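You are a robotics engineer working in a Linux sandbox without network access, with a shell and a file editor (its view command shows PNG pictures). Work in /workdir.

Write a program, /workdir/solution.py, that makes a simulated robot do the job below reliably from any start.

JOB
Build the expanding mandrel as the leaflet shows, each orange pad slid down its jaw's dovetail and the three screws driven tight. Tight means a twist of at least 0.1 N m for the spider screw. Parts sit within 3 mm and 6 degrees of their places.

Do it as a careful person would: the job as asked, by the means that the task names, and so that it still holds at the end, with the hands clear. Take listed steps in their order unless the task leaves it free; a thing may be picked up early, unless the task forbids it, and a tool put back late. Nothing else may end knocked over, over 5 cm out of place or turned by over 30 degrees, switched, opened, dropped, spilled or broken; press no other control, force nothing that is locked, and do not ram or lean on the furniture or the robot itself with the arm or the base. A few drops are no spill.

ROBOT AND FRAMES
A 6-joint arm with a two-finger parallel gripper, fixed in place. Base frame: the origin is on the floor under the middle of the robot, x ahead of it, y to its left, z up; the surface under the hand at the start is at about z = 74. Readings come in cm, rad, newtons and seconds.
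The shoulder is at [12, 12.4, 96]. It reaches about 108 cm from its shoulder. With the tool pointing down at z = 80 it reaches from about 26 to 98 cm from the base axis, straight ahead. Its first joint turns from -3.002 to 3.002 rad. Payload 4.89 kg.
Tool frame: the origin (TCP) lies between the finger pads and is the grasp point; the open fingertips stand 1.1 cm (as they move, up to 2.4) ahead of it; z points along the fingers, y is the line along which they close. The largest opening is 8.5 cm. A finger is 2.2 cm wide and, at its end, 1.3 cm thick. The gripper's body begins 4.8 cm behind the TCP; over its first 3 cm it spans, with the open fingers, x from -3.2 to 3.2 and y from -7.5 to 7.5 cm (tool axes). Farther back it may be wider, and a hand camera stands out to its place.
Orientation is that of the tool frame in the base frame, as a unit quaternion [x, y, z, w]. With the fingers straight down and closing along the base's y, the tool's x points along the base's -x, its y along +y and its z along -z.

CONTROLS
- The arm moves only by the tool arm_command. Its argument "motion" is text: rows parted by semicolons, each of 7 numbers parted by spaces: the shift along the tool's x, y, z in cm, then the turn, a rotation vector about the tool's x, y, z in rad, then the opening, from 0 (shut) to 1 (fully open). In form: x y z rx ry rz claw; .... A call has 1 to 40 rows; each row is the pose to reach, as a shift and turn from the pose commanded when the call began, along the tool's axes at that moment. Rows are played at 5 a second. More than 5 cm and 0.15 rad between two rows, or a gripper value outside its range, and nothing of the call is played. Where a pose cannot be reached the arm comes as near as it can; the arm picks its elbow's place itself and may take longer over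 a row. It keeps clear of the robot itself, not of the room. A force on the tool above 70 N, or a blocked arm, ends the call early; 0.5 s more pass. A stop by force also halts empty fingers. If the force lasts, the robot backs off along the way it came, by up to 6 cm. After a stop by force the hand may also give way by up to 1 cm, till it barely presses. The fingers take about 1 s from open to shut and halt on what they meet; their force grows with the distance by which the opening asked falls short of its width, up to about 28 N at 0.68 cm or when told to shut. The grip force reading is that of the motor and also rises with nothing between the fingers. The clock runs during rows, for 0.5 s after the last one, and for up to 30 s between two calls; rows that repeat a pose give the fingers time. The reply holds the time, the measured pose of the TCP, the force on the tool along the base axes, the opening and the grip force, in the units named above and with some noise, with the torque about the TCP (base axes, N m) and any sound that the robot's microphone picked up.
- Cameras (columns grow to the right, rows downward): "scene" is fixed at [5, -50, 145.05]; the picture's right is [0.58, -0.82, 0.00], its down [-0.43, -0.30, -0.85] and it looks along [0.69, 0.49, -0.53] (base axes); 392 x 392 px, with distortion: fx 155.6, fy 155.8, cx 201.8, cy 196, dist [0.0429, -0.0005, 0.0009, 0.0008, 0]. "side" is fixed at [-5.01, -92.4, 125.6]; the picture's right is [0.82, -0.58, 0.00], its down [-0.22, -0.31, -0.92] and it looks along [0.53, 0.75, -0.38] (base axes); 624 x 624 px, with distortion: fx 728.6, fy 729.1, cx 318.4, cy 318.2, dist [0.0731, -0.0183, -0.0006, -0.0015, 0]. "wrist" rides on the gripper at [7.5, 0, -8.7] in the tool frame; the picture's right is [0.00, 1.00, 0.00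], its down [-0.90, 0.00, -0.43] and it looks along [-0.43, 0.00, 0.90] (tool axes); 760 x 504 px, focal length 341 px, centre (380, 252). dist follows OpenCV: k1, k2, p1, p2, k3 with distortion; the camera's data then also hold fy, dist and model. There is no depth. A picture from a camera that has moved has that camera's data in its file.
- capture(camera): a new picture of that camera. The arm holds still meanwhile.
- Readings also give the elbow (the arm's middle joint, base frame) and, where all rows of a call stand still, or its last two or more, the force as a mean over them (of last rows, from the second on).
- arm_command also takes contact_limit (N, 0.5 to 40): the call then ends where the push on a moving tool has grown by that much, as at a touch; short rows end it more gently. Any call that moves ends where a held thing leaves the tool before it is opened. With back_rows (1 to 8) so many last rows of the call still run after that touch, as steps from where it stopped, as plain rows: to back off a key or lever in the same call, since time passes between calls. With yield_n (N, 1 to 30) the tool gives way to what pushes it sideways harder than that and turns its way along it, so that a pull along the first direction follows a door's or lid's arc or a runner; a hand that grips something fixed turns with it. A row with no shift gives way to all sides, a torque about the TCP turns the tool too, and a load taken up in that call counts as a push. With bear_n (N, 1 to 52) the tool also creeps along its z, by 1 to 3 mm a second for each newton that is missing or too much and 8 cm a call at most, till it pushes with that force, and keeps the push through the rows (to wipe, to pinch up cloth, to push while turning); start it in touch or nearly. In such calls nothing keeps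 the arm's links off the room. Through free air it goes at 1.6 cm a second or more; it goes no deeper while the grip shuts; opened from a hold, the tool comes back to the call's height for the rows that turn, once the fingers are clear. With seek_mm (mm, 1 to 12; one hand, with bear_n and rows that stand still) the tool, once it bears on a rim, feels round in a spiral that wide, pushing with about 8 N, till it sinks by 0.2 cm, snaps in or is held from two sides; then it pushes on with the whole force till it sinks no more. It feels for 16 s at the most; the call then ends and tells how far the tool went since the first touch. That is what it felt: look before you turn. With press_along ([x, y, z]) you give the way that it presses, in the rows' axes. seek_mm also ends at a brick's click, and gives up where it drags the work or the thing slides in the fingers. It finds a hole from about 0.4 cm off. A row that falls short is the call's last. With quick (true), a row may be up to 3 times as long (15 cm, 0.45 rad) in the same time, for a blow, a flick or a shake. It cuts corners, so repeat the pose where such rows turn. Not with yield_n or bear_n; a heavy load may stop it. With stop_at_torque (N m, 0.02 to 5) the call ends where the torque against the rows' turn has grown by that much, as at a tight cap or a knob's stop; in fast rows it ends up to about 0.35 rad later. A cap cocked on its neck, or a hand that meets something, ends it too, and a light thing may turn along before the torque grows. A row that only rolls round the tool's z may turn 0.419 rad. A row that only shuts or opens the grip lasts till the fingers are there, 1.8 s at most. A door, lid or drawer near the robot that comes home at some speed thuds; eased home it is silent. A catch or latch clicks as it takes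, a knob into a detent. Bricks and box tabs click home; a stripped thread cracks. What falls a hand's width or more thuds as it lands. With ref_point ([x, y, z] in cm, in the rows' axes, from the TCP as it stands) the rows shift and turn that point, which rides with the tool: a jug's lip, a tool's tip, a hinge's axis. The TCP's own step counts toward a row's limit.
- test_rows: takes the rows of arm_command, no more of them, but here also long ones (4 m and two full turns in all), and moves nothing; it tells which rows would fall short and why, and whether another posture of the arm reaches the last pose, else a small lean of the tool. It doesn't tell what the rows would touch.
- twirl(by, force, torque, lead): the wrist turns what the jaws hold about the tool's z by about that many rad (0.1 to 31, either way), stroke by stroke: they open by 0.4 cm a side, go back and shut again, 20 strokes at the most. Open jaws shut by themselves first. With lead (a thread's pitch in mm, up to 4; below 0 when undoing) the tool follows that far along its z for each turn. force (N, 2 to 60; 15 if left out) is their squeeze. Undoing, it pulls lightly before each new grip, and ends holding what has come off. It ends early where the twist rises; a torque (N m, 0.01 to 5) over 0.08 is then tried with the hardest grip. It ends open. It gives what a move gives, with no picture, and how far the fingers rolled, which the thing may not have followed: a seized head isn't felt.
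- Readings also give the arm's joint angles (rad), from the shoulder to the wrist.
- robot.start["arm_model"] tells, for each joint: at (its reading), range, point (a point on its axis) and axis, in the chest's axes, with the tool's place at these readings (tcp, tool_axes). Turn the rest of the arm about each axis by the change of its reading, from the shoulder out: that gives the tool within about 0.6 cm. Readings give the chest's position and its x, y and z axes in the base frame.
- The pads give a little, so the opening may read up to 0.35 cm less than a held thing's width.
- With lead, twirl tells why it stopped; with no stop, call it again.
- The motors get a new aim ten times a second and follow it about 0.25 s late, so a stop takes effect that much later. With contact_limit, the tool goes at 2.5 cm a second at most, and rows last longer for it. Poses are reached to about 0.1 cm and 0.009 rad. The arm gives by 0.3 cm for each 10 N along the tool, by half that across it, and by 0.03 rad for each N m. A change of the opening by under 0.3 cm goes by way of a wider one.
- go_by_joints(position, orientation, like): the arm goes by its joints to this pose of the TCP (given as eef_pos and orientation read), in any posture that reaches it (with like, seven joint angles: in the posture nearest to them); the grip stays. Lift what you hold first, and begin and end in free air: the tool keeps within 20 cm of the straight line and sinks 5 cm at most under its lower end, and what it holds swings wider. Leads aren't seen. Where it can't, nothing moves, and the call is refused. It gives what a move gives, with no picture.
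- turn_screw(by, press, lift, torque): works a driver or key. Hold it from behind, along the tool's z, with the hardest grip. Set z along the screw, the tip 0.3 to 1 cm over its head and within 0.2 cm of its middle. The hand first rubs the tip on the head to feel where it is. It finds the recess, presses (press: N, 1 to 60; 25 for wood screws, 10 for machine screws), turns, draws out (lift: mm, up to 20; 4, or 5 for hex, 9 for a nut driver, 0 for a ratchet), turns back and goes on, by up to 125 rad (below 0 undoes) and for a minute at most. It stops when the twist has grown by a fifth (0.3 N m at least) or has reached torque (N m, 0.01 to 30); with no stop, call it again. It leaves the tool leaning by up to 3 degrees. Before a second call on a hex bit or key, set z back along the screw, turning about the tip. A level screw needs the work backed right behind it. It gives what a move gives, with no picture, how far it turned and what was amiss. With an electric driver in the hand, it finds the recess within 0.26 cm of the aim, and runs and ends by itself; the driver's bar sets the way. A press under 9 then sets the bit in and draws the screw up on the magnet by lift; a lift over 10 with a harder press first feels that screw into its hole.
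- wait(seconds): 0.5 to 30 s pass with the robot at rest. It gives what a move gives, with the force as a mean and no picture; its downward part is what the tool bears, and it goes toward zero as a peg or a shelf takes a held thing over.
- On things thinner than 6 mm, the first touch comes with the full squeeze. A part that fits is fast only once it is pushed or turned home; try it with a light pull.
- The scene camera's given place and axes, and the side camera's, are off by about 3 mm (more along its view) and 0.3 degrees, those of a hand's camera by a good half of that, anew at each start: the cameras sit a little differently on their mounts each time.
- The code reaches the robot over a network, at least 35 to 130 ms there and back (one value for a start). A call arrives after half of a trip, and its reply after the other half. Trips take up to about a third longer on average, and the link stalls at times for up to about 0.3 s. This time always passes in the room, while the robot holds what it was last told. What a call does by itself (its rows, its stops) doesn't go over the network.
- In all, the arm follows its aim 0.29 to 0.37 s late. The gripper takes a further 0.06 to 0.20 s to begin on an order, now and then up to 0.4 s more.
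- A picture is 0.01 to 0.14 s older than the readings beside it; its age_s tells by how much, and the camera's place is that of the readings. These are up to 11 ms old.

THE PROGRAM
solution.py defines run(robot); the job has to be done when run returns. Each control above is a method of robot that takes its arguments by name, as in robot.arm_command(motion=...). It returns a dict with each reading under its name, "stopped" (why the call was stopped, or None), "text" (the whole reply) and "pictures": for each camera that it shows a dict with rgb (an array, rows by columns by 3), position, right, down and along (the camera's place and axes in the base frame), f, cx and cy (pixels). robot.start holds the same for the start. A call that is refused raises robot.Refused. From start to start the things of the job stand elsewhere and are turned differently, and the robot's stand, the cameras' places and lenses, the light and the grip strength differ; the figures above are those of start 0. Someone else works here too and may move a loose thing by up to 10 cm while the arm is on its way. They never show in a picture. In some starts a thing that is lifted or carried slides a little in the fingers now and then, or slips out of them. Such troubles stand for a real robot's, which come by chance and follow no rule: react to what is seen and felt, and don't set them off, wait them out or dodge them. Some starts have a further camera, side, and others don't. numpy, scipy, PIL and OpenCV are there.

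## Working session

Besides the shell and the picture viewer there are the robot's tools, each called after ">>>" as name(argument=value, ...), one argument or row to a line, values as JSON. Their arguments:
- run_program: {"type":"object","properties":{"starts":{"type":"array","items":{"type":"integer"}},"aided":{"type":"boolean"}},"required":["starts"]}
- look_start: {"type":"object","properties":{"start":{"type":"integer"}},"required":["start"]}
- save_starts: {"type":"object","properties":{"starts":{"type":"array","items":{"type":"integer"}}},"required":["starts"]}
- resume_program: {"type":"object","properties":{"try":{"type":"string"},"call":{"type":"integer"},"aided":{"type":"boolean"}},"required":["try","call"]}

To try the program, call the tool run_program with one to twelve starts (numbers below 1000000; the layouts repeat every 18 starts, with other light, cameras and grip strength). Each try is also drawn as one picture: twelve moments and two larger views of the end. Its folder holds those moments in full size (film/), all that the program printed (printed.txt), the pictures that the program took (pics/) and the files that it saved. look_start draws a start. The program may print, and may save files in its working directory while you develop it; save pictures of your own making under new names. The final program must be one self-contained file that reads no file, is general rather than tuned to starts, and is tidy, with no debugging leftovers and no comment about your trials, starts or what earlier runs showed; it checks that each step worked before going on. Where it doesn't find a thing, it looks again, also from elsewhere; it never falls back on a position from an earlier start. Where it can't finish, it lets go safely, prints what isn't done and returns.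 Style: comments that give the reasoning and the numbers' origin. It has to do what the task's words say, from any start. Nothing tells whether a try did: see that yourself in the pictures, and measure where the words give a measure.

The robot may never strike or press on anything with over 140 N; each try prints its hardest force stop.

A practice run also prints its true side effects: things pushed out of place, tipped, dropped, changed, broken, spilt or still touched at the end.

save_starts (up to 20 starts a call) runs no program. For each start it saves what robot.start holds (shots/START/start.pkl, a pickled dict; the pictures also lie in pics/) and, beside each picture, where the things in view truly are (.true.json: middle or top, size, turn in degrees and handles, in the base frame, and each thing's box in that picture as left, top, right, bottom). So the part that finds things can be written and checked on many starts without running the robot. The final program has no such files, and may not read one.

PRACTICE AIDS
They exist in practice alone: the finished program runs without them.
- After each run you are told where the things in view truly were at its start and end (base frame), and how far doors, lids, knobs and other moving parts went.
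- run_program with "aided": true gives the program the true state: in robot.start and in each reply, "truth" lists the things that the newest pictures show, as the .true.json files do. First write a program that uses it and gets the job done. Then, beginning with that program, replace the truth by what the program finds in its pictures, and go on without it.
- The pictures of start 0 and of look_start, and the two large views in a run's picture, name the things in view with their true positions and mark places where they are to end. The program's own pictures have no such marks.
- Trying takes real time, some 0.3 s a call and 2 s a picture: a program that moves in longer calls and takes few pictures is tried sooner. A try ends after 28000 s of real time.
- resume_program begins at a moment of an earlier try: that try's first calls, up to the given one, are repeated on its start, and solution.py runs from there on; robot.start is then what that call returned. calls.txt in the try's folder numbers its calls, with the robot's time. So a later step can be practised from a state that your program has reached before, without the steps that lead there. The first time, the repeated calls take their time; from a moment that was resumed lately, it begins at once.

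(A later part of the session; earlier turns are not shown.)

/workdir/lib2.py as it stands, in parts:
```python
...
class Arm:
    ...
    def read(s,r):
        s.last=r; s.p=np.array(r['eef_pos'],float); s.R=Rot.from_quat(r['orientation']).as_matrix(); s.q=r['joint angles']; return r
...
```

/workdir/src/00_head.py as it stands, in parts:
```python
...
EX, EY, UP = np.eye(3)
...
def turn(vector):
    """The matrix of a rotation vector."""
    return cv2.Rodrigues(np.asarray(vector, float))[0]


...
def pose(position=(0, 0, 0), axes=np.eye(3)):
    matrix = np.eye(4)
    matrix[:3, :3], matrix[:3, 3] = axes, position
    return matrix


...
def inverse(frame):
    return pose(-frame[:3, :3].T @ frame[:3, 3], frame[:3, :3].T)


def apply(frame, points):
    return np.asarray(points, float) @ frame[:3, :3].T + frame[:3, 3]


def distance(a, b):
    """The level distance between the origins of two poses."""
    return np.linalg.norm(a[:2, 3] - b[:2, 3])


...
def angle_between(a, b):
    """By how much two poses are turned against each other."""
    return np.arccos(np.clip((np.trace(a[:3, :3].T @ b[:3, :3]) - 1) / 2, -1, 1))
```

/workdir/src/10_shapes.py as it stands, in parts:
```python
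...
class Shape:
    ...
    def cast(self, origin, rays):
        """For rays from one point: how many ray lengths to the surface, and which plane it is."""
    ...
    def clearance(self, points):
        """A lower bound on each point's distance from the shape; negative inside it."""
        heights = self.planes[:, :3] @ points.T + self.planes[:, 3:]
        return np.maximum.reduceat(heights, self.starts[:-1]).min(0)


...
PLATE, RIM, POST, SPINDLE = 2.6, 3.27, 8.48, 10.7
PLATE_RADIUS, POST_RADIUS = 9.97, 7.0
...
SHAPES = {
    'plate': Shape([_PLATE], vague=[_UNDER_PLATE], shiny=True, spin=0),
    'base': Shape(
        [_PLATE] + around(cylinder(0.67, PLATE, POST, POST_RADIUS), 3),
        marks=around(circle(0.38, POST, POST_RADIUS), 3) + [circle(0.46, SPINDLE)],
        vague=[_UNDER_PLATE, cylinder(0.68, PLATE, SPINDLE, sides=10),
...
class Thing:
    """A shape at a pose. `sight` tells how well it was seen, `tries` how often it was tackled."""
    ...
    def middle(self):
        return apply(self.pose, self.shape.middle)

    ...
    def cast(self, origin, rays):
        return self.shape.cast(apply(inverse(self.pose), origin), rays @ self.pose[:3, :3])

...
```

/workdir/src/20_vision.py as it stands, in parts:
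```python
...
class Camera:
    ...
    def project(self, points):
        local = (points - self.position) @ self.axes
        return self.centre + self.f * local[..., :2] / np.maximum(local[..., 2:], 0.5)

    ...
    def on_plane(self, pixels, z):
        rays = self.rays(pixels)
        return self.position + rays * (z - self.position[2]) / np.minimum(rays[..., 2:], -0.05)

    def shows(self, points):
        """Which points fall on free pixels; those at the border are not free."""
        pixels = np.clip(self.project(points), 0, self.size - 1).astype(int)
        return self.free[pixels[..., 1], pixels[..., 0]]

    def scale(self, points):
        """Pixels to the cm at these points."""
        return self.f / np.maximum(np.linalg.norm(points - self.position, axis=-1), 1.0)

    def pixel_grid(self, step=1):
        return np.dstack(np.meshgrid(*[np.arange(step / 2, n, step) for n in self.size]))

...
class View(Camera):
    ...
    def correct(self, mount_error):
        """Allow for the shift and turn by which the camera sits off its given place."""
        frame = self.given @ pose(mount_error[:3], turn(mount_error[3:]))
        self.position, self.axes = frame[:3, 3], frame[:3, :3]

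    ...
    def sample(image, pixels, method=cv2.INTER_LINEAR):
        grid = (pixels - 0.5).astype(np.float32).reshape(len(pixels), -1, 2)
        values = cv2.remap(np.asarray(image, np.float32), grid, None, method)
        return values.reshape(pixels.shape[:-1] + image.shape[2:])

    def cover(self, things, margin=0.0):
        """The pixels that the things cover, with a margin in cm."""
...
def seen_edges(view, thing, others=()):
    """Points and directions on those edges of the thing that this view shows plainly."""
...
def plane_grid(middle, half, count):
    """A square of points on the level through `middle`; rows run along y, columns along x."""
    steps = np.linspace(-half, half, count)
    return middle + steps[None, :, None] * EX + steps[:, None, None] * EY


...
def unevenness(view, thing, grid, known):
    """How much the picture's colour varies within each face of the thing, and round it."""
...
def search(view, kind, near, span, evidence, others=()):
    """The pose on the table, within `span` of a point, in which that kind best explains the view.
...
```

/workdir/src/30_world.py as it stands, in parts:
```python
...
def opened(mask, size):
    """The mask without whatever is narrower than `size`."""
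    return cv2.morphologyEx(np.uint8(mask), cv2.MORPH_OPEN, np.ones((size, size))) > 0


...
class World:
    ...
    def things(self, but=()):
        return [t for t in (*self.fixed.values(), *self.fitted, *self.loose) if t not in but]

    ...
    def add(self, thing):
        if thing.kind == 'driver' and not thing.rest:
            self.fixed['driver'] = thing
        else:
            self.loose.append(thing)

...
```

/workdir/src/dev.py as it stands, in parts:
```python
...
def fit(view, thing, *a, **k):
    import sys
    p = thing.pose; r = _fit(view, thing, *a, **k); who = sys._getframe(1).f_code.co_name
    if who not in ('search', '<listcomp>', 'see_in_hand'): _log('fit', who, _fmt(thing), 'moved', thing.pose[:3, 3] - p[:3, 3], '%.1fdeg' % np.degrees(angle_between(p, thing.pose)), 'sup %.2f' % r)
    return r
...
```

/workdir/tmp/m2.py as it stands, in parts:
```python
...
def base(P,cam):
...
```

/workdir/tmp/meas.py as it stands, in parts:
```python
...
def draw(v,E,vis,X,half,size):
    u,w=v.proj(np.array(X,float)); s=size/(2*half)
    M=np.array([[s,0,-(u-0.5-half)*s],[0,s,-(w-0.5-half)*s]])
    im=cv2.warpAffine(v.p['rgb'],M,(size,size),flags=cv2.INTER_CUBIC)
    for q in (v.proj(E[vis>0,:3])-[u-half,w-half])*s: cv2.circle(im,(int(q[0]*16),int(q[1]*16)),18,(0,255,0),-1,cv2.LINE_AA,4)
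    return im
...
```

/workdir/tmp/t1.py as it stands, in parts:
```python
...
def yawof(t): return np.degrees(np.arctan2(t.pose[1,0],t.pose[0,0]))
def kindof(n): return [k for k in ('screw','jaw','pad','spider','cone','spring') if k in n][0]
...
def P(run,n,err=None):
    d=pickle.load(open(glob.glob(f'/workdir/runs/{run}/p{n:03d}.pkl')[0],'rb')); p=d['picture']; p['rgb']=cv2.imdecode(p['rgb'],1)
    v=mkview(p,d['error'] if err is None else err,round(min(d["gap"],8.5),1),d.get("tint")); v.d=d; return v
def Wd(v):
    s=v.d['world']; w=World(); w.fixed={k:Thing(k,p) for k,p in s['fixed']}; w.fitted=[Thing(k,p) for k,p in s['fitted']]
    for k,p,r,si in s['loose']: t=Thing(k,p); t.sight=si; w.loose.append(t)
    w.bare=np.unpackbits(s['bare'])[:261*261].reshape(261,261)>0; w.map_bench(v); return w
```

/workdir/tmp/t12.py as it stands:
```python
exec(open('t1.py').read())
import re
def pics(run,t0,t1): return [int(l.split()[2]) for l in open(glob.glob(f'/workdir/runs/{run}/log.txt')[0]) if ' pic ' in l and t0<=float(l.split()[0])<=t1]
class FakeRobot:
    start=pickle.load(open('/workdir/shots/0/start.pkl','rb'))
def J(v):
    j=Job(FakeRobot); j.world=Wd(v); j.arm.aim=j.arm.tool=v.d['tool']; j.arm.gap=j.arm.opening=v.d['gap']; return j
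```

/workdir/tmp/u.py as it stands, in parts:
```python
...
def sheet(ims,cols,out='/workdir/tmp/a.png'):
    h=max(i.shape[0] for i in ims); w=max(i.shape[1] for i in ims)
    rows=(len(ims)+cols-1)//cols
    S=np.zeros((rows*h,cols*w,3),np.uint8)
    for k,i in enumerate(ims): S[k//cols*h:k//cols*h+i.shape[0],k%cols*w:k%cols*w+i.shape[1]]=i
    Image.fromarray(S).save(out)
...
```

```bash
cd /workdir/tmp; cat > t48.py <<'E'
exec(open('t12.py').read())
def diff(a,b,z=78):
    # warp a to b by the plane at height z
    G=b.on_plane(b.pixel_grid(1),z); A=a.sample(a.rgb,a.project(G))
    la,lb=np.log(A+12),np.log(b.rgb+12); d=lb-la; d-=np.median(d[b.free],0)
    la=lb-d
    k=np.ones((3,3)); lo,hi=cv2.erode(la,k),cv2.dilate(la,k)
    e=np.maximum(np.maximum(lo-lb,lb-hi),0).max(2)
    return e*b.free
ims=[]
for run,p,q in (('55',7,16),('55',34,42),('56',92,102),('57',30,38),('57',38,46),('73',70,78),('73',77,88),('73',88,96),('73',61,69),('67',57,65)):
    run='031_start'+run; a,b=P(run,p),P(run,q); X=Wd(b).fixed['base'].pose[:3,3]+4*UP
    e=diff(a,b); ims.append(draw(b,[],X,13,240)); b.rgb=np.dstack([np.clip(e*600,0,255)]*3).astype('f4'); ims.append(draw(b,[],X,13,240))
ims=ims[0:10:2]+ims[1:10:2]+ims[10::2]+ims[11::2]
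sheet(ims,5)
E
timeout 500 python3 -u t48.py
```

```text
(no output)
```

View /workdir/tmp/a.png

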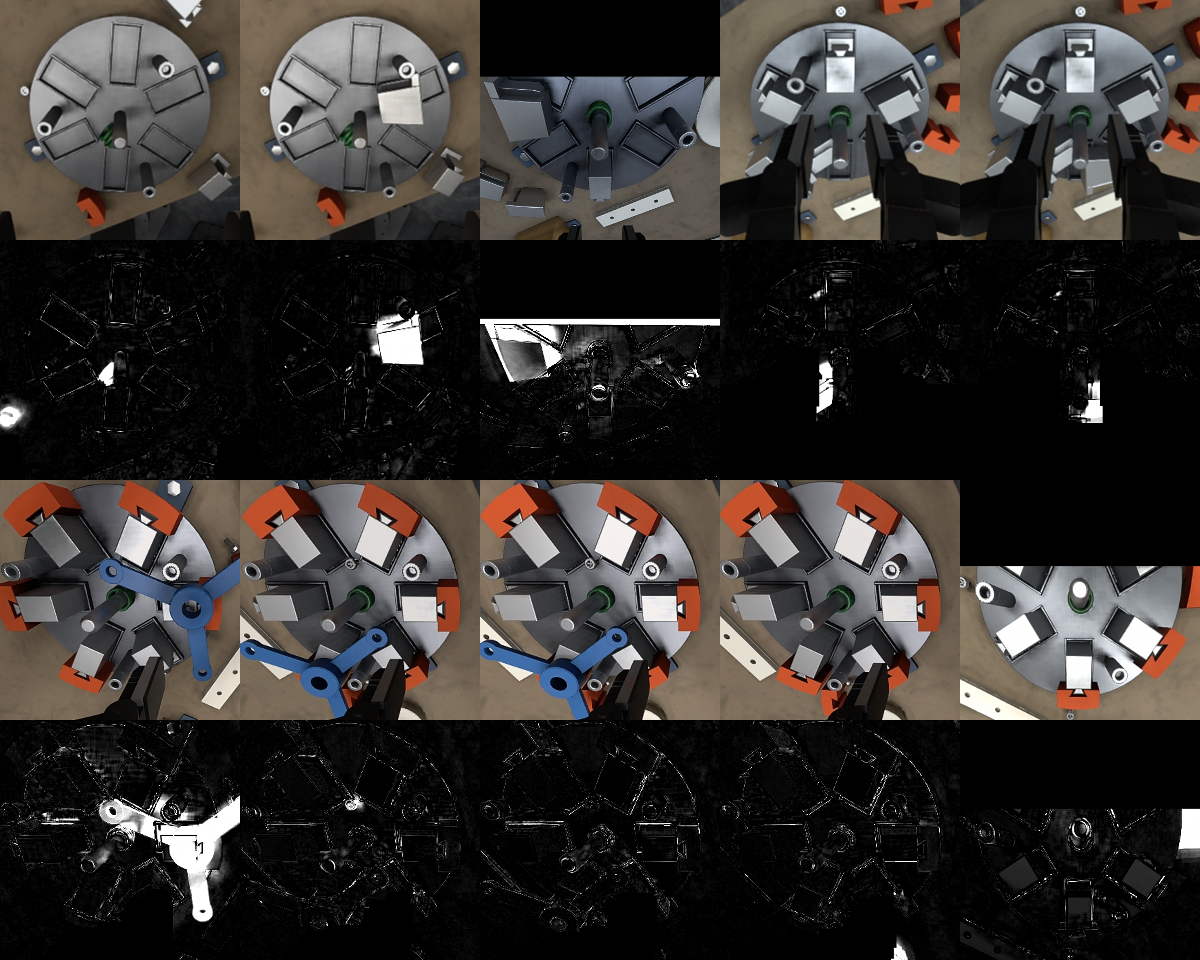

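```bash
cd /workdir/tmp; cat > loc.py <<'E'
from scipy.ndimage import gaussian_filter
def changes(before, after, height):
    """Between two pictures from one place: 1 where they differ, and 0 where the hand hides it.

    Elsewhere it is only -0.5, since steel on steel may look much as before.
    """
    source = before.project(after.on_plane(after.pixel_grid(), height))
    old, new = np.log(before.sample(before.rgb, source) + 12), np.log(after.rgb + 12)
    known = after.free & (before.sample(before.free, source) > 0.99)
    old += np.median((new - old)[known], axis=0)  # the exposure may have changed
    near = np.ones((3, 3))  # edges may have moved by a pixel; grain stays under 10 %
    excess = np.maximum(cv2.erode(old, near) - new, new - cv2.dilate(old, near)).max(2)
    return np.float32(np.where(opened(excess > 0.1, 4), 1, -0.5) * known)


def depth_image(view, things):
    rays = view.rays(view.pixel_grid(2))
    depth = np.min([thing.cast(view.position, rays.reshape(-1, 3))[0] for thing in things], axis=0)
    return cv2.resize(np.float32(np.minimum(depth, 1e3)).reshape(rays.shape[:2]), view.free.shape[::-1],
                      interpolation=cv2.INTER_NEAREST)


def locate(views, evidences, kind, centre, others):
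    """The pose in space, near a point, in which that kind best explains evidence from many sides."""
    shape, random = SHAPES[kind], np.random.default_rng(0)
    cell = np.clip(shape.radius / 10, 0.2, 0.4)
    corner = centre - (14, 14, 0)
    grid = corner + cell * np.moveaxis(np.indices(np.int32(np.array([28, 28, 14]) / cell)), 0, -1)
    worth = np.zeros(grid.shape[:3], np.float32)
    depths = [depth_image(view, others) for view in views]
    for view, evidence, depth in zip(views, evidences, depths):
        pixels = view.project(grid)
        worth += view.sample(evidence, pixels) * ((grid - view.position) @ view.axes[:, 2] < view.sample(depth, pixels))
    inner = random.uniform(shape.corners.min(0), shape.corners.max(0), (3000, 3))
    inner = inner[shape.clearance(inner) < 0][:120] - shape.middle
    smooth = gaussian_filter(worth, 0.25 * shape.radius / cell)
    seed = grid.reshape(-1, 3)[smooth.argmax()]

    def scores(middles, turns):
        cells = np.round((inner @ turns.as_matrix().swapaxes(1, 2) + middles[:, None] - corner) / cell)
        return worth[tuple(np.clip(cells, 0, np.array(worth.shape) - 1).astype(int).T)].mean(0)

    count = 600
    axes = [turn(random.uniform(0, 7) * UP) @ shape.rests[k % len(shape.rests)][:3, :3] for k in range(count // 2)]
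    turns = Rotation.concatenate([Rotation.from_matrix(axes), Rotation.random(count // 2, random)])
    middles = seed + random.normal(0, 0.25 * shape.radius, (count, 3))
    best = scores(middles, turns)
    for step in np.geomspace(0.25, 0.03, 100):
        new = (middles + random.normal(0, step * shape.radius, (count, 3)),
               Rotation.from_rotvec(random.normal(0, 0.7 * step, (count, 3))) * turns)
        score = scores(*new)
        better = score > best
        middles[better], turns[better], best[better] = new[0][better], new[1][better], score[better]
    found = []
    for k in np.argsort(-best):
        frame = pose(middles[k], turns[k].as_matrix()) @ pose(-shape.middle)
        if len(found) < 24 and not any(np.linalg.norm(apply(frame, shape.corners) - apply(t.pose, shape.corners), axis=1).max() < 0.35 * shape.radius for t in found):
            found.append(Thing(kind, frame)); found[-1].vol = best[k]
    for t in found:
        t.sup = [fit(views, t, r * shape.radius, others, np.eye(6)) for r in (0.2, 0.1)][-1]
        sil = 0
        for view, evidence, depth in zip(views, evidences, depths):
            px = view.pixel_grid(2); m = view.cover([t])[1::2, 1::2]
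            if m.any():
                vis = t.cast(view.position, view.rays(px[m]))[0] < depth[1::2, 1::2][m]
                sil += evidence[1::2, 1::2][m][vis].sum() * 4 / view.scale(t.middle) ** 2
        t.sil = sil
        pts = apply(t.pose, shape.skeleton)
        t.pen = min(o.shape.clearance(apply(inverse(o.pose), pts)).min() for o in others)
    return found, seed, smooth.max()
E
cat > t49.py <<'E'
exec(open('t12.py').read()); exec(open('loc.py').read())
import ast
C=[]
for f in sorted(glob.glob('/workdir/runs/031*/log.txt')):
    for l in open(f):
        if 'PAIRS' in l:
            m=re.search(r'PAIRS (\w+) (\[.*?\]) (\[.*\])',l); C.append((f.split('/')[-2],m.group(1),ast.literal_eval(m.group(2))))
ims=[]
for i in map(int,sys.argv[1:]):
    run,kind,pairs=C[i]; t0=time.time()
    A=[P(run,p) for p,q in pairs]; B=[P(run,q) for p,q in pairs]; w=Wd(B[0]); base=w.fixed['base']; others=[base]+w.fitted
    for a in A: a.correct(B[0].d['error'])
    E=[changes(a,b,78)*~b.cover(w.fitted[len(a.d['world']['fitted']):],.3) for a,b in zip(A,B)]
    F,seed,peak=locate(B,E,kind,base.pose[:3,3],others)
    top=max(t.sil for t in F); F.sort(key=lambda t:-(t.sup+t.sil/max(top,1e-3)))
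    print(i,run,kind,'seed',seed.round(1),'peak %.2f'%peak,'%.0fs'%(time.time()-t0),[(t['centre'],t['tilt'],t['yaw']) for t in B[-1].d['truth'] if kindof(t['name'])==kind and np.linalg.norm(t['centre']-seed)<6])
    for t in F[:3]: print('    ',t.middle.round(1),'tilt %.0f'%np.degrees(np.arccos(t.pose[2,2])),'yaw %.0f'%yawof(t),'vol %.2f sup %.2f sil %.1f pen %.2f'%(t.vol,t.sup,t.sil,t.pen))
    t=F[0]; B.sort(key=lambda b:-len(seen_edges(b,t,others)[0]))
    ims+=[draw(b,[t],t.middle,t.shape.radius*1.4,200,others) for b in B[:2]]
sheet(ims,6)
E
timeout 550 python3 -u t49.py 0 4 9 10 11 12 21 27 28
```

```text
0 031_start55 spring seed [46.4 29.8 74. ] peak 3.99 7s []
     [46.5 29.6 73.2] tilt 97 yaw 165 vol 4.00 sup 0.00 sil 21.2 pen 3.54
     [46.3 29.9 73.2] tilt 95 yaw -48 vol 4.00 sup 0.00 sil 20.9 pen 3.97
     [46.3 29.9 72.7] tilt 96 yaw 30 vol 4.00 sup 0.00 sil 20.3 pen 3.83
4 031_start55 jaw seed [63.8 15.8 79.7] peak 3.74 7s [([63.8, 15.7, 78.5], 90, 30.0)]
     [63.7 15.9 79.2] tilt 101 yaw -141 vol 3.82 sup 0.39 sil 71.0 pen -0.05
     [63.7 15.8 78. ] tilt 90 yaw -150 vol 3.85 sup 0.50 sil 55.6 pen -0.59
     [63.9 16.1 78.5] tilt 105 yaw -76 vol 3.91 sup 0.42 sil 56.4 pen -0.33
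9 031_start56 jaw seed [66.  26.5 78.6] peak 3.31 13s [([66.3, 27.0, 78.3], 85, -167.0)]
     [66.6 27.  78.2] tilt 83 yaw -78 vol 3.48 sup 0.48 sil 75.7 pen -0.30
     [66.4 27.1 78.3] tilt 32 yaw -72 vol 3.49 sup 0.41 sil 77.3 pen -0.58
     [66.4 27.  78.3] tilt 95 yaw -171 vol 3.48 sup 0.46 sil 73.0 pen -0.22
10 031_start57 jaw seed [66.  22.6 79.3] peak 2.35 13s [([66.1, 22.2, 79.4], 0, -35.0)]
     [66.2 22.3 79.4] tilt 0 yaw -35 vol 2.66 sup 0.82 sil 45.0 pen 0.04
     [66.2 22.3 79.4] tilt 0 yaw -35 vol 2.70 sup 0.83 sil 44.9 pen 0.04
     [66.1 22.3 79.4] tilt 5 yaw 145 vol 2.72 sup 0.64 sil 44.0 pen -0.19
11 031_start57 jaw seed [63.5 27.9 79. ] peak 3.32 13s [([63.7, 27.3, 79.4], 102, 136.0)]
     [63.8 27.4 79.5] tilt 102 yaw 136 vol 3.67 sup 0.81 sil 53.2 pen 0.17
     [63.8 27.4 78.7] tilt 104 yaw -44 vol 3.62 sup 0.65 sil 56.6 pen -0.32
     [63.8 27.4 78.7] tilt 104 yaw -44 vol 3.71 sup 0.64 sil 56.5 pen -0.32
12 031_start57 jaw seed [65.6 33.2 78.6] peak 3.31 13s [([65.8, 32.6, 78.3], 105, 17.0)]
     [66.  32.6 78.4] tilt 105 yaw -162 vol 3.45 sup 0.50 sil 71.3 pen 0.08
     [65.9 32.6 78.7] tilt 105 yaw -165 vol 3.60 sup 0.34 sil 66.4 pen -0.22
     [66.1 32.7 78.1] tilt 119 yaw -79 vol 3.45 sup 0.27 sil 69.4 pen -0.60
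21 031_start67 pad seed [ 8.2 58.9 74. ] peak 4.95 15s [([8.8, 58.7, 75.0], 90, -57.0)]
     [ 8.5 58.8 74.2] tilt 91 yaw 34 vol 5.00 sup 0.49 sil 104.6 pen 1.88
     [ 8.3 58.8 74.2] tilt 90 yaw -147 vol 5.00 sup 0.45 sil 105.3 pen 2.05
     [ 7.9 58.5 73.8] tilt 90 yaw 33 vol 5.00 sup 0.56 sil 88.5 pen 2.42
27 031_start73 spider seed [62.  25.6 82. ] peak 1.21 30s [([63.6, 25.8, 81.7], 0, 82.0)]
     [61.2 27.8 81.7] tilt 1 yaw 111 vol 4.14 sup 0.74 sil 251.2 pen 0.03
     [61.2 27.8 81.7] tilt 1 yaw 111 vol 3.89 sup 0.74 sil 251.3 pen 0.03
     [61.2 27.8 81.7] tilt 1 yaw 111 vol 3.85 sup 0.74 sil 251.2 pen 0.03
28 031_start73 screw seed [61.2 15.6 77.2] peak 2.84 17s []
     [61.3 15.7 77.5] tilt 175 yaw -65 vol 3.13 sup 0.63 sil 4.0 pen 0.01
     [61.4 15.7 77.5] tilt 169 yaw -176 vol 3.17 sup 0.62 sil 4.0 pen -0.06
     [61.4 15.7 77.6] tilt 166 yaw 168 vol 3.18 sup 0.63 sil 3.9 pen 0.06
```

View /workdir/tmp/a.png

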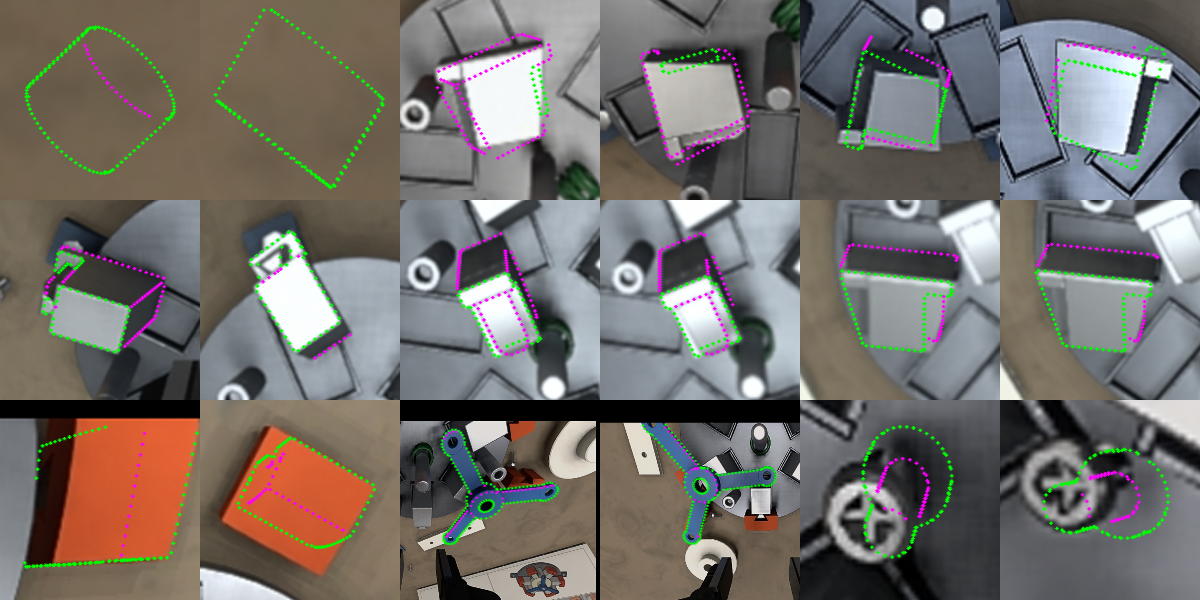

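```bash
cd /workdir/tmp; cat > loc.py <<'E'
from scipy.ndimage import gaussian_filter
def changes(before, after, height):
    """Between two pictures from one place: up to 1 where they differ, and 0 where the hand is.

    Elsewhere it is only -0.5, since steel on steel may look much as before.
    """
    source = before.project(after.on_plane(after.pixel_grid(), height))
    old, new = np.log(before.sample(before.rgb, source) + 12), np.log(after.rgb + 12)
    known = after.free & (before.sample(before.free, source) > 0.99)
    old += np.median((new - old)[known], axis=0)  # the exposure may have changed
    # Edges may have moved by a pixel, and grain stays under 10 %. What is darker may be a shadow.
    darker, brighter = ((a - b).max(2) for a, b in (
        (cv2.erode(old, np.ones((3, 3))), new), (new, cv2.dilate(old, np.ones((3, 3))))))
    worth = np.where(brighter > 0.1, 1, np.clip(darker, 0, 1))
    return np.float32(np.where(opened(worth > 0.1, 4), worth, -0.5) * known)


def depth_image(view, things):
    rays = view.rays(view.pixel_grid(2))
    depth = np.min([thing.cast(view.position, rays.reshape(-1, 3))[0] for thing in things], axis=0)
    return cv2.resize(np.float32(np.minimum(depth, 1e3)).reshape(rays.shape[:2]), view.free.shape[::-1],
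                      interpolation=cv2.INTER_NEAREST)


def locate(views, evidences, kind, centre, others):
    """The pose in space, near a point, in which that kind best explains evidence from many sides."""
    shape, random = SHAPES[kind], np.random.default_rng(0)
    cell = np.clip(shape.radius / 10, 0.2, 0.4)
    corner = centre + (-14, -14, PLATE - cell)
    grid = corner + cell * np.moveaxis(np.indices(np.int32(np.array([28, 28, 11]) / cell)), 0, -1)
    worth = np.zeros(grid.shape[:3], np.float32)
    depths = [depth_image(view, others) for view in views]
    for view, evidence, depth in zip(views, evidences, depths):
        pixels = view.project(grid)
        worth += view.sample(evidence, pixels) * ((grid - view.position) @ view.axes[:, 2] < view.sample(depth, pixels))
    worth[..., 0] = -1
    inner = random.uniform(shape.corners.min(0), shape.corners.max(0), (3000, 3))
    inner = inner[shape.clearance(inner) < 0][:120] - shape.middle
    smooth = gaussian_filter(worth, 0.25 * shape.radius / cell) * (np.linalg.norm((grid - centre)[..., :2], axis=3) < 10.5)
    seed = grid.reshape(-1, 3)[smooth.argmax()]

    def scores(middles, turns):
        cells = np.round((inner @ turns.as_matrix().swapaxes(1, 2) + middles[:, None] - corner) / cell)
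        return worth[tuple(np.clip(cells, 0, np.array(worth.shape) - 1).astype(int).T)].mean(0)

    count = 600
    axes = [turn(random.uniform(0, 7) * UP) @ shape.rests[k % len(shape.rests)][:3, :3] for k in range(count // 2)]
    turns = Rotation.concatenate([Rotation.from_matrix(axes), Rotation.random(count // 2, random)])
    middles = seed + random.normal(0, 0.25 * shape.radius, (count, 3))
    best = scores(middles, turns)
    for step in np.geomspace(0.25, 0.03, 100):
        new = (middles + random.normal(0, step * shape.radius, (count, 3)),
               Rotation.from_rotvec(random.normal(0, 0.4 * step, (count, 3))) * turns)
        score = scores(*new)
        better = score > best
        middles[better], turns[better], best[better] = new[0][better], new[1][better], score[better]
    found = []
    for k in np.argsort(-best):
        frame = pose(middles[k], turns[k].as_matrix()) @ pose(-shape.middle)
        if len(found) < 30 and best[k] > 0.6 * best.max() and not any((angle_between(frame, t.pose) if shape.spin else np.arccos(min(1, frame[:3, 2] @ t.pose[:3, 2]))) < 0.5 for t in found):
            found.append(Thing(kind, frame)); found[-1].vol = best[k]
    for t in found:
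        t.sup = [fit(views, t, r * shape.radius, others, np.eye(6)) for r in (0.2, 0.15, 0.1)][-1]
    for t in found:
        t.vol2 = scores(t.middle[None], Rotation.from_matrix(t.pose[None, :3, :3]))[0] / best.max()
        un = []
        for view, depth in zip(views, depths):
            g = plane_grid(found[0].middle, shape.radius * 1.2, 64); px = view.project(g)
            known = view.shows(g) & ((g - view.position) @ view.axes[:, 2] - 0.5 * shape.radius < view.sample(depth, px))
            if known.sum() > 400: un.append(unevenness(view, t, g, known) * known.sum())
        t.un = np.log(sum(un))
        pts = apply(t.pose, shape.skeleton)
        t.pen = min(o.shape.clearance(apply(inverse(o.pose), pts)).min() for o in others)
    return found, seed, smooth.max()
E
python3 - <<'E'
s=open('t49.py').read()
s=s.replace("E=[changes(a,b,78)*~b.cover(w.fitted[len(a.d['world']['fitted']):],.3) for a,b in zip(A,B)]","E=[changes(a,b,78)*~b.cover(w.fitted[len(a.d['world']['fitted']):]+[t for t in Wd(a).loose if not any(distance(t.pose,u.pose)<1 for u in w.loose)],.3) for a,b in zip(A,B)]")
s=s.replace("top=max(t.sil for t in F); F.sort(key=lambda t:-(t.sup+t.sil/max(top,1e-3)))","F.sort(key=lambda t:-(t.sup+t.vol2-2*t.un+min(t.pen+.2,0)))")
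s=s.replace("'vol %.2f sup %.2f sil %.1f pen %.2f'%(t.vol,t.sup,t.sil,t.pen)","'vol %.2f %.2f sup %.2f un %.2f pen %.2f'%(t.vol,t.vol2,t.sup,t.un,t.pen)")
s=s.replace("    t=F[0];","    if not F: continue\n    t=F[0];")
open('t49.py','w').write(s)
E
timeout 550 python3 -u t49.py 0 4 9 10 11 12 27 28 29 2
```

```text
0 031_start55 spring seed [58.2 19.4 77.6] peak 3.30 15s [([58.4, 19.0, 77.8], 90, 157.0)]
     [58.3 19.  78.1] tilt 82 yaw 138 vol 3.06 0.93 sup 0.74 un 8.32 pen 0.08
     [58.3 19.  78.1] tilt 98 yaw 5 vol 2.93 0.92 sup 0.74 un 8.32 pen 0.08
     [58.3 19.  78.1] tilt 83 yaw 4 vol 2.92 0.92 sup 0.74 un 8.32 pen 0.08
4 031_start55 jaw seed [63.8 15.5 79.4] peak 3.63 13s [([63.8, 15.7, 78.5], 90, 30.0)]
     [63.4 16.2 79.7] tilt 8 yaw 115 vol 3.62 0.95 sup 0.34 un 8.55 pen 0.19
     [63.1 15.9 80.1] tilt 19 yaw -69 vol 3.82 0.95 sup 0.38 un 8.60 pen 0.43
     [63.9 15.9 79.7] tilt 6 yaw 119 vol 3.77 0.96 sup 0.31 un 8.59 pen 0.14
9 031_start56 jaw seed [66.  26.5 78.7] peak 2.76 17s [([66.3, 27.0, 78.3], 85, -167.0)]
     [66.4 27.  78.3] tilt 84 yaw -166 vol 2.87 0.86 sup 0.90 un 9.48 pen -0.07
     [66.5 26.6 79.6] tilt 19 yaw 10 vol 2.90 0.86 sup 0.36 un 9.58 pen -0.19
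     [66.9 26.8 79.5] tilt 105 yaw -95 vol 2.87 0.81 sup 0.42 un 9.61 pen 0.10
10 031_start57 jaw seed [66.3 22.6 79.8] peak 2.13 17s [([66.1, 22.2, 79.4], 0, -35.0)]
     [66.2 22.3 79.4] tilt 0 yaw -35 vol 2.40 0.93 sup 0.83 un 9.19 pen 0.04
     [66.2 22.3 79.4] tilt 0 yaw -35 vol 2.28 0.92 sup 0.82 un 9.19 pen 0.04
     [66.1 22.3 79.4] tilt 5 yaw 145 vol 2.27 0.84 sup 0.64 un 9.20 pen -0.20
11 031_start57 jaw seed [63.5 27.9 79.4] peak 3.03 18s [([63.7, 27.3, 79.4], 102, 136.0)]
     [63.8 27.4 79.5] tilt 102 yaw 136 vol 3.05 0.88 sup 0.82 un 8.63 pen 0.17
     [63.6 27.6 79.5] tilt 109 yaw 136 vol 3.30 0.93 sup 0.63 un 8.73 pen -0.02
     [63.7 27.6 78.8] tilt 100 yaw -33 vol 3.40 0.89 sup 0.70 un 8.71 pen -0.31
12 031_start57 jaw seed [65.6 32.9 79.1] peak 3.19 17s [([65.8, 32.6, 78.3], 105, 17.0), ([63.7, 27.3, 79.4], 102, 136.0)]
     [65.6 32.5 78.4] tilt 105 yaw -163 vol 3.31 0.79 sup 0.51 un 9.06 pen 0.05
     [65.7 33.1 79. ] tilt 142 yaw 17 vol 3.36 0.85 sup 0.45 un 9.14 pen -0.03
     [66.  32.6 78.4] tilt 75 yaw 17 vol 3.13 0.78 sup 0.44 un 9.10 pen -0.21
27 031_start73 spider seed [62.  25.6 82.2] peak 0.77 41s [([63.6, 25.8, 81.7], 0, 82.0)]
     [63.5 25.9 81.8] tilt 1 yaw -9 vol 3.91 1.01 sup 0.73 un 9.59 pen 0.03
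     [60.7 24.8 81.8] tilt 1 yaw -129 vol 3.85 0.97 sup 0.74 un 9.59 pen 0.03
     [60.7 24.8 81.8] tilt 1 yaw -129 vol 3.23 0.97 sup 0.74 un 9.59 pen 0.03
28 031_start73 screw seed [61.4 15.6 77.2] peak 1.93 22s []
     [61.4 15.5 77.3] tilt 3 yaw 47 vol 2.32 0.78 sup 0.70 un 8.87 pen -0.16
     [61.2 15.6 77.5] tilt 21 yaw 35 vol 1.99 0.78 sup 0.69 un 8.89 pen -0.03
     [61.4 15.5 77.9] tilt 168 yaw -150 vol 2.19 0.78 sup 0.68 un 8.89 pen -0.15
29 031_start73 screw seed [68.8 12.6 77.4] peak 0.54 15s []
     [68.8 12.7 77.7] tilt 9 yaw 20 vol 0.84 0.81 sup 0.54 un 8.62 pen 0.06
     [68.9 12.5 77.5] tilt 157 yaw 95 vol 0.78 0.75 sup 0.47 un 8.62 pen 0.07
     [68.5 12.6 78.3] tilt 158 yaw -132 vol 0.54 0.50 sup 0.60 un 8.66 pen -0.07
2 031_start55 jaw seed [46.4  4.8 76.2] peak -0.00 5s []
```

```bash
cd /workdir/tmp; cat > loc.py <<'E'
def changes(before, after, height):
    """Between two pictures from one place: up to 1 where they differ, and 0 where the hand is.

    Elsewhere it is only -0.5, since steel on steel may look much as before.
    """
    source = before.project(after.on_plane(after.pixel_grid(), height))
    old, new = np.log(before.sample(before.rgb, source) + 12), np.log(after.rgb + 12)
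    known = after.free & (before.sample(before.free, source) > 0.99)
    old += np.median((new - old)[known], axis=0)  # the exposure may have changed
    # Edges may have moved by a pixel, and grain stays under 10 %. What is darker may be a shadow.
    darker = (cv2.erode(old, np.ones((3, 3))) - new).max(2)
    brighter = (new - cv2.dilate(old, np.ones((3, 3)))).max(2)
    worth = np.where(brighter > 0.1, 1, np.clip(darker, 0, 1))
    return np.float32(np.where(opened(worth > 0.1, 4), worth, -0.5) * known)


def in_sight(view, things, points, slack=0.0):
    """Which of very many points the view shows, and no thing hides by more than `slack`."""
    rays = view.rays(view.pixel_grid(2))
    depth = np.min([thing.cast(view.position, rays.reshape(-1, 3))[0] for thing in things], axis=0)
    depth = view.sample(np.minimum(depth, 1e3).reshape(rays.shape[:2]), view.project(points) / 2,
                        cv2.INTER_NEAREST)
    return view.shows(points) & ((points - view.position) @ view.axes[:, 2] < depth + slack)


class Hull:
    """The space over the base in small cells, with the sum of all views' evidence for each."""

    def __init__(self, kind, base, pairs, others):
        self.kind, self.shape = kind, SHAPES[kind]
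        self.cell = np.clip(self.shape.radius / 10, 0.2, 0.4)
        self.corner = base.pose[:3, 3] + (-14, -14, PLATE - self.cell)
        grid = np.moveaxis(np.indices(np.int32(np.array([28, 28, 11]) / self.cell)), 0, -1)
        grid = self.corner + self.cell * grid
        self.worth = sum(view.sample(evidence, view.project(grid)) * in_sight(view, others, grid)
                         for view, evidence in pairs)
        self.worth[..., 0] = -1
        over_plate = np.linalg.norm((grid - base.middle)[..., :2], axis=3) < PLATE_RADIUS + 0.5
        smooth = gaussian_filter(self.worth, 0.25 * self.shape.radius / self.cell) * over_plate
        self.peak, self.is_empty = grid.reshape(-1, 3)[smooth.argmax()], smooth.max() < 0.2

    def guesses(self):
        """Distinct poses that fill the best cells and lie low, by a random climb from many starts."""
        shape, random, count = self.shape, np.random.default_rng(0), 600
        inner = random.uniform(shape.corners.min(0), shape.corners.max(0), (3000, 3))
        inner = inner[shape.clearance(inner) < 0][:120] - shape.middle

        def scores(middles, turns):
            points = inner @ turns.as_matrix().swapaxes(1, 2) + middles[:, None]
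            cells = np.clip((points - self.corner) / self.cell + 0.5, 0, np.subtract(self.worth.shape, 1))
            return (self.worth[tuple(cells.astype(int).T)].mean(0) / self.worth.max()
                    - GRAV * (middles[:, 2] - self.peak[2]) / shape.radius)

        turns = Rotation.from_matrix([turn(random.uniform(0, 7) * UP) @ rest[:3, :3]
                                      for rest in shape.rests * (count // len(shape.rests))])
        middles = self.peak + random.normal(0, 0.25 * shape.radius, (count, 3))
        best = scores(middles, turns)
        for step in np.geomspace(0.25, 0.03, 100):
            shift, twist = random.normal(0, step, (2, count, 3))
            new = middles + shape.radius * shift, Rotation.from_rotvec(TW * twist) * turns
            better = scores(*new) > best
            middles[better], turns[better] = new[0][better], new[1][better]
            best = scores(middles, turns)
        found = []
        for k in np.argsort(-best)[:(best > 0.6 * best.max()).sum()]:
            frame = pose(middles[k], turns[k].as_matrix()) @ pose(-shape.middle)
            axes = slice(0 if shape.spin else 2, 3)
            if all(abs(frame - thing.pose)[:3, axes].max() > 0.4 for thing in found):
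                found.append(Thing(self.kind, frame))
        return found[:NF]


def settle(views, things, others):
    """Fit each guess freely to the views; return the best and the share of its edges borne out."""
    radius = things[0].shape.radius
    support = np.array([[fit(views, thing, share * radius, others, np.eye(6))
                         for share in (0.2, 0.15, 0.1)][-1] for thing in things])
    grid = plane_grid(things[support.argmax()].middle, 1.2 * radius, 64)
    known = [in_sight(view, others, grid, 0.5 * radius) for view in views]
    uneven = [sum(unevenness(view, thing, grid, area) * area.sum()
                  for view, area in zip(views, known) if area.any()) for thing in things]
    merit = support - 2 * np.log(np.add(uneven, 1e-6))
    return things[merit.argmax()], support[merit.argmax()]
E
cat > t49.py <<'E'
exec(open('t12.py').read()); from scipy.ndimage import gaussian_filter; exec(open('loc.py').read())
import ast,os
GRAV=float(os.environ.get('GRAV',.3)); TW=float(os.environ.get('TW',.4)); NF=int(os.environ.get('NF',30))
C=[]
for f in sorted(glob.glob('/workdir/runs/031*/log.txt')):
    for l in open(f):
        if 'PAIRS' in l:
            m=re.search(r'PAIRS (\w+) (\[.*?\]) (\[.*\])',l); C.append((f.split('/')[-2],m.group(1),ast.literal_eval(m.group(2))))
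ims=[]
for i in map(int,sys.argv[1:]):
    run,kind,pairs=C[i]; t0=time.time()
    A=[P(run,p) for p,q in pairs]; B=[P(run,q) for p,q in pairs]; w=Wd(B[0]); base=w.fixed['base']; others=[base]+w.fitted
    for a in A: a.correct(B[0].d['error'])
    E=[changes(a,b,78)*~b.cover(w.fitted[len(a.d['world']['fitted']):]+[t for t in Wd(a).loose if not any(distance(t.pose,u.pose)<1 for u in w.loose)],.3) for a,b in zip(A,B)]
    h=Hull(kind,base,zip(B,E),others)
    if h.is_empty: print(i,kind,'empty'); continue
    G=h.guesses(); t,s=settle(B,G,others)
    print(i,run,kind,len(G),'%.0fs'%(time.time()-t0),[(t['centre'],t['tilt'],t['yaw']) for t in B[-1].d['truth'] if kindof(t['name'])==kind and np.linalg.norm(t['centre']-h.peak)<3],t.middle.round(1),'tilt %.0f'%np.degrees(np.arccos(t.pose[2,2])),'yaw %.0f'%yawof(t),'sup %.2f'%s)
    B.sort(key=lambda b:-len(seen_edges(b,t,others)[0]))
    ims+=[draw(b,[t],t.middle,t.shape.radius*1.4,200,others) for b in B[:2]]
sheet(ims,6)
E
(GRAV=.3 TW=.4 timeout 550 python3 -u t49.py 0 4 9 10 11 12 27 28 > o1.txt &  GRAV=.5 TW=.25 timeout 550 python3 -u t49.py 0 4 9 10 11 12 27 28 > o2.txt; wait); cat o1.txt; echo; cat o2.txt
```

```text
0 031_start55 spring 22 17s [([58.4, 19.0, 77.8], 90, 157.0)] [58.4 19.1 77.6] tilt 99 yaw 5 sup 0.67
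4 031_start55 jaw 30 19s [([63.8, 15.7, 78.5], 90, 30.0)] [63.8 15.9 78.5] tilt 89 yaw 30 sup 0.90
9 031_start56 jaw 5 14s [([66.3, 27.0, 78.3], 85, -167.0)] [63.8 24.7 61.6] tilt 121 yaw 177 sup 0.22
10 031_start57 jaw 3 15s [([66.1, 22.2, 79.4], 0, -35.0)] [69.1 23.5 61.4] tilt 71 yaw 85 sup 0.08
11 031_start57 jaw 3 15s [([63.7, 27.3, 79.4], 102, 136.0)] [66.4 28.6 60.9] tilt 58 yaw 84 sup 0.00
12 031_start57 jaw 1 13s [([65.8, 32.6, 78.3], 105, 17.0)] [64.4 33.3 61.3] tilt 130 yaw -147 sup 0.00
27 031_start73 spider 23 32s [([63.6, 25.8, 81.7], 0, 82.0)] [52.8 20.5 44.8] tilt 54 yaw -85 sup 0.86
28 031_start73 screw 9 23s [] [62.2 15.8 72. ] tilt 59 yaw 153 sup 0.00

0 031_start55 spring 6 11s [([58.4, 19.0, 77.8], 90, 157.0)] [57.3 20.4 69.3] tilt 79 yaw -44 sup 0.00
4 031_start55 jaw 2 8s [([63.8, 15.7, 78.5], 90, 30.0)] [64.6 11.6 59.7] tilt 116 yaw -64 sup 0.01
9 031_start56 jaw 30 17s [([66.3, 27.0, 78.3], 85, -167.0)] [67.6 25.4 62.9] tilt 157 yaw -167 sup 0.23
10 031_start57 jaw 18 17s [([66.1, 22.2, 79.4], 0, -35.0)] [69.  23.1 61.5] tilt 74 yaw 110 sup 0.55
11 031_start57 jaw 26 18s [([63.7, 27.3, 79.4], 102, 136.0)] [59.6 20.9 63.5] tilt 106 yaw 65 sup 0.09
12 031_start57 jaw 7 16s [([65.8, 32.6, 78.3], 105, 17.0)] [66.  37.2 62.7] tilt 85 yaw 172 sup 0.69
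27 031_start73 spider 26 33s [([63.6, 25.8, 81.7], 0, 82.0)] [67.5 32.8 39.9] tilt 32 yaw -68 sup 0.26
28 031_start73 screw 16 25s [] [61.6 14.5 71.7] tilt 22 yaw 92 sup 0.00
```

```bash
cd /workdir/tmp; sed -i 's/        self.worth\[..., 0\] = -1$//; s/^        self.peak, self.is_empty = \(.*\)$/&\n        self.worth[..., 0] = -1000  # nothing sinks into the plate/; s/- GRAV \* (middles\[:, 2\] - self.peak\[2\]) \/ shape.radius)/- GRAV * np.maximum(middles[:, 2] - self.peak[2], -shape.radius) \/ shape.radius)/' loc.py
(GRAV=.3 TW=.4 timeout 550 python3 -u t49.py 0 4 9 10 11 12 27 28 > o1.txt &  GRAV=.2 TW=.25 timeout 550 python3 -u t49.py 0 4 9 10 11 12 27 28 > o2.txt; wait); cat o1.txt; echo; cat o2.txt
```

```text
0 031_start55 spring 22 15s [([58.4, 19.0, 77.8], 90, 157.0)] [58.3 19.  78.1] tilt 82 yaw 5 sup 0.74
4 031_start55 jaw 30 15s [([63.8, 15.7, 78.5], 90, 30.0)] [63.8 15.9 78.5] tilt 89 yaw 30 sup 0.90
9 031_start56 jaw 30 25s [([66.3, 27.0, 78.3], 85, -167.0)] [66.4 27.  78.3] tilt 84 yaw -166 sup 0.90
10 031_start57 jaw 30 25s [([66.1, 22.2, 79.4], 0, -35.0)] [66.2 22.3 79.4] tilt 0 yaw -35 sup 0.84
11 031_start57 jaw 30 27s [([63.7, 27.3, 79.4], 102, 136.0)] [63.8 27.4 79.5] tilt 102 yaw 136 sup 0.81
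12 031_start57 jaw 30 28s [([65.8, 32.6, 78.3], 105, 17.0)] [65.9 32.6 78.4] tilt 105 yaw 17 sup 0.83
27 031_start73 spider 15 42s [([63.6, 25.8, 81.7], 0, 82.0)] [60.7 24.8 81.8] tilt 1 yaw -129 sup 0.74
28 031_start73 screw 17 30s [] [61.9 15.7 77.3] tilt 60 yaw 1 sup 0.74

0 031_start55 spring 14 11s [([58.4, 19.0, 77.8], 90, 157.0)] [58.3 19.  78.1] tilt 82 yaw 86 sup 0.75
4 031_start55 jaw 30 18s [([63.8, 15.7, 78.5], 90, 30.0)] [63.8 15.9 78.5] tilt 89 yaw 30 sup 0.90
9 031_start56 jaw 30 24s [([66.3, 27.0, 78.3], 85, -167.0)] [66.4 27.  78.3] tilt 84 yaw -166 sup 0.90
10 031_start57 jaw 30 25s [([66.1, 22.2, 79.4], 0, -35.0)] [66.2 22.3 79.4] tilt 0 yaw -35 sup 0.82
11 031_start57 jaw 30 28s [([63.7, 27.3, 79.4], 102, 136.0)] [63.8 27.4 79.5] tilt 102 yaw 136 sup 0.81
12 031_start57 jaw 30 29s [([65.8, 32.6, 78.3], 105, 17.0)] [65.9 32.6 78.4] tilt 105 yaw 17 sup 0.83
27 031_start73 spider 6 25s [([63.6, 25.8, 81.7], 0, 82.0)] [61.2 27.8 81.7] tilt 1 yaw 111 sup 0.74
28 031_start73 screw 14 34s [] [61.3 15.6 77.4] tilt 12 yaw -140 sup 0.76
```

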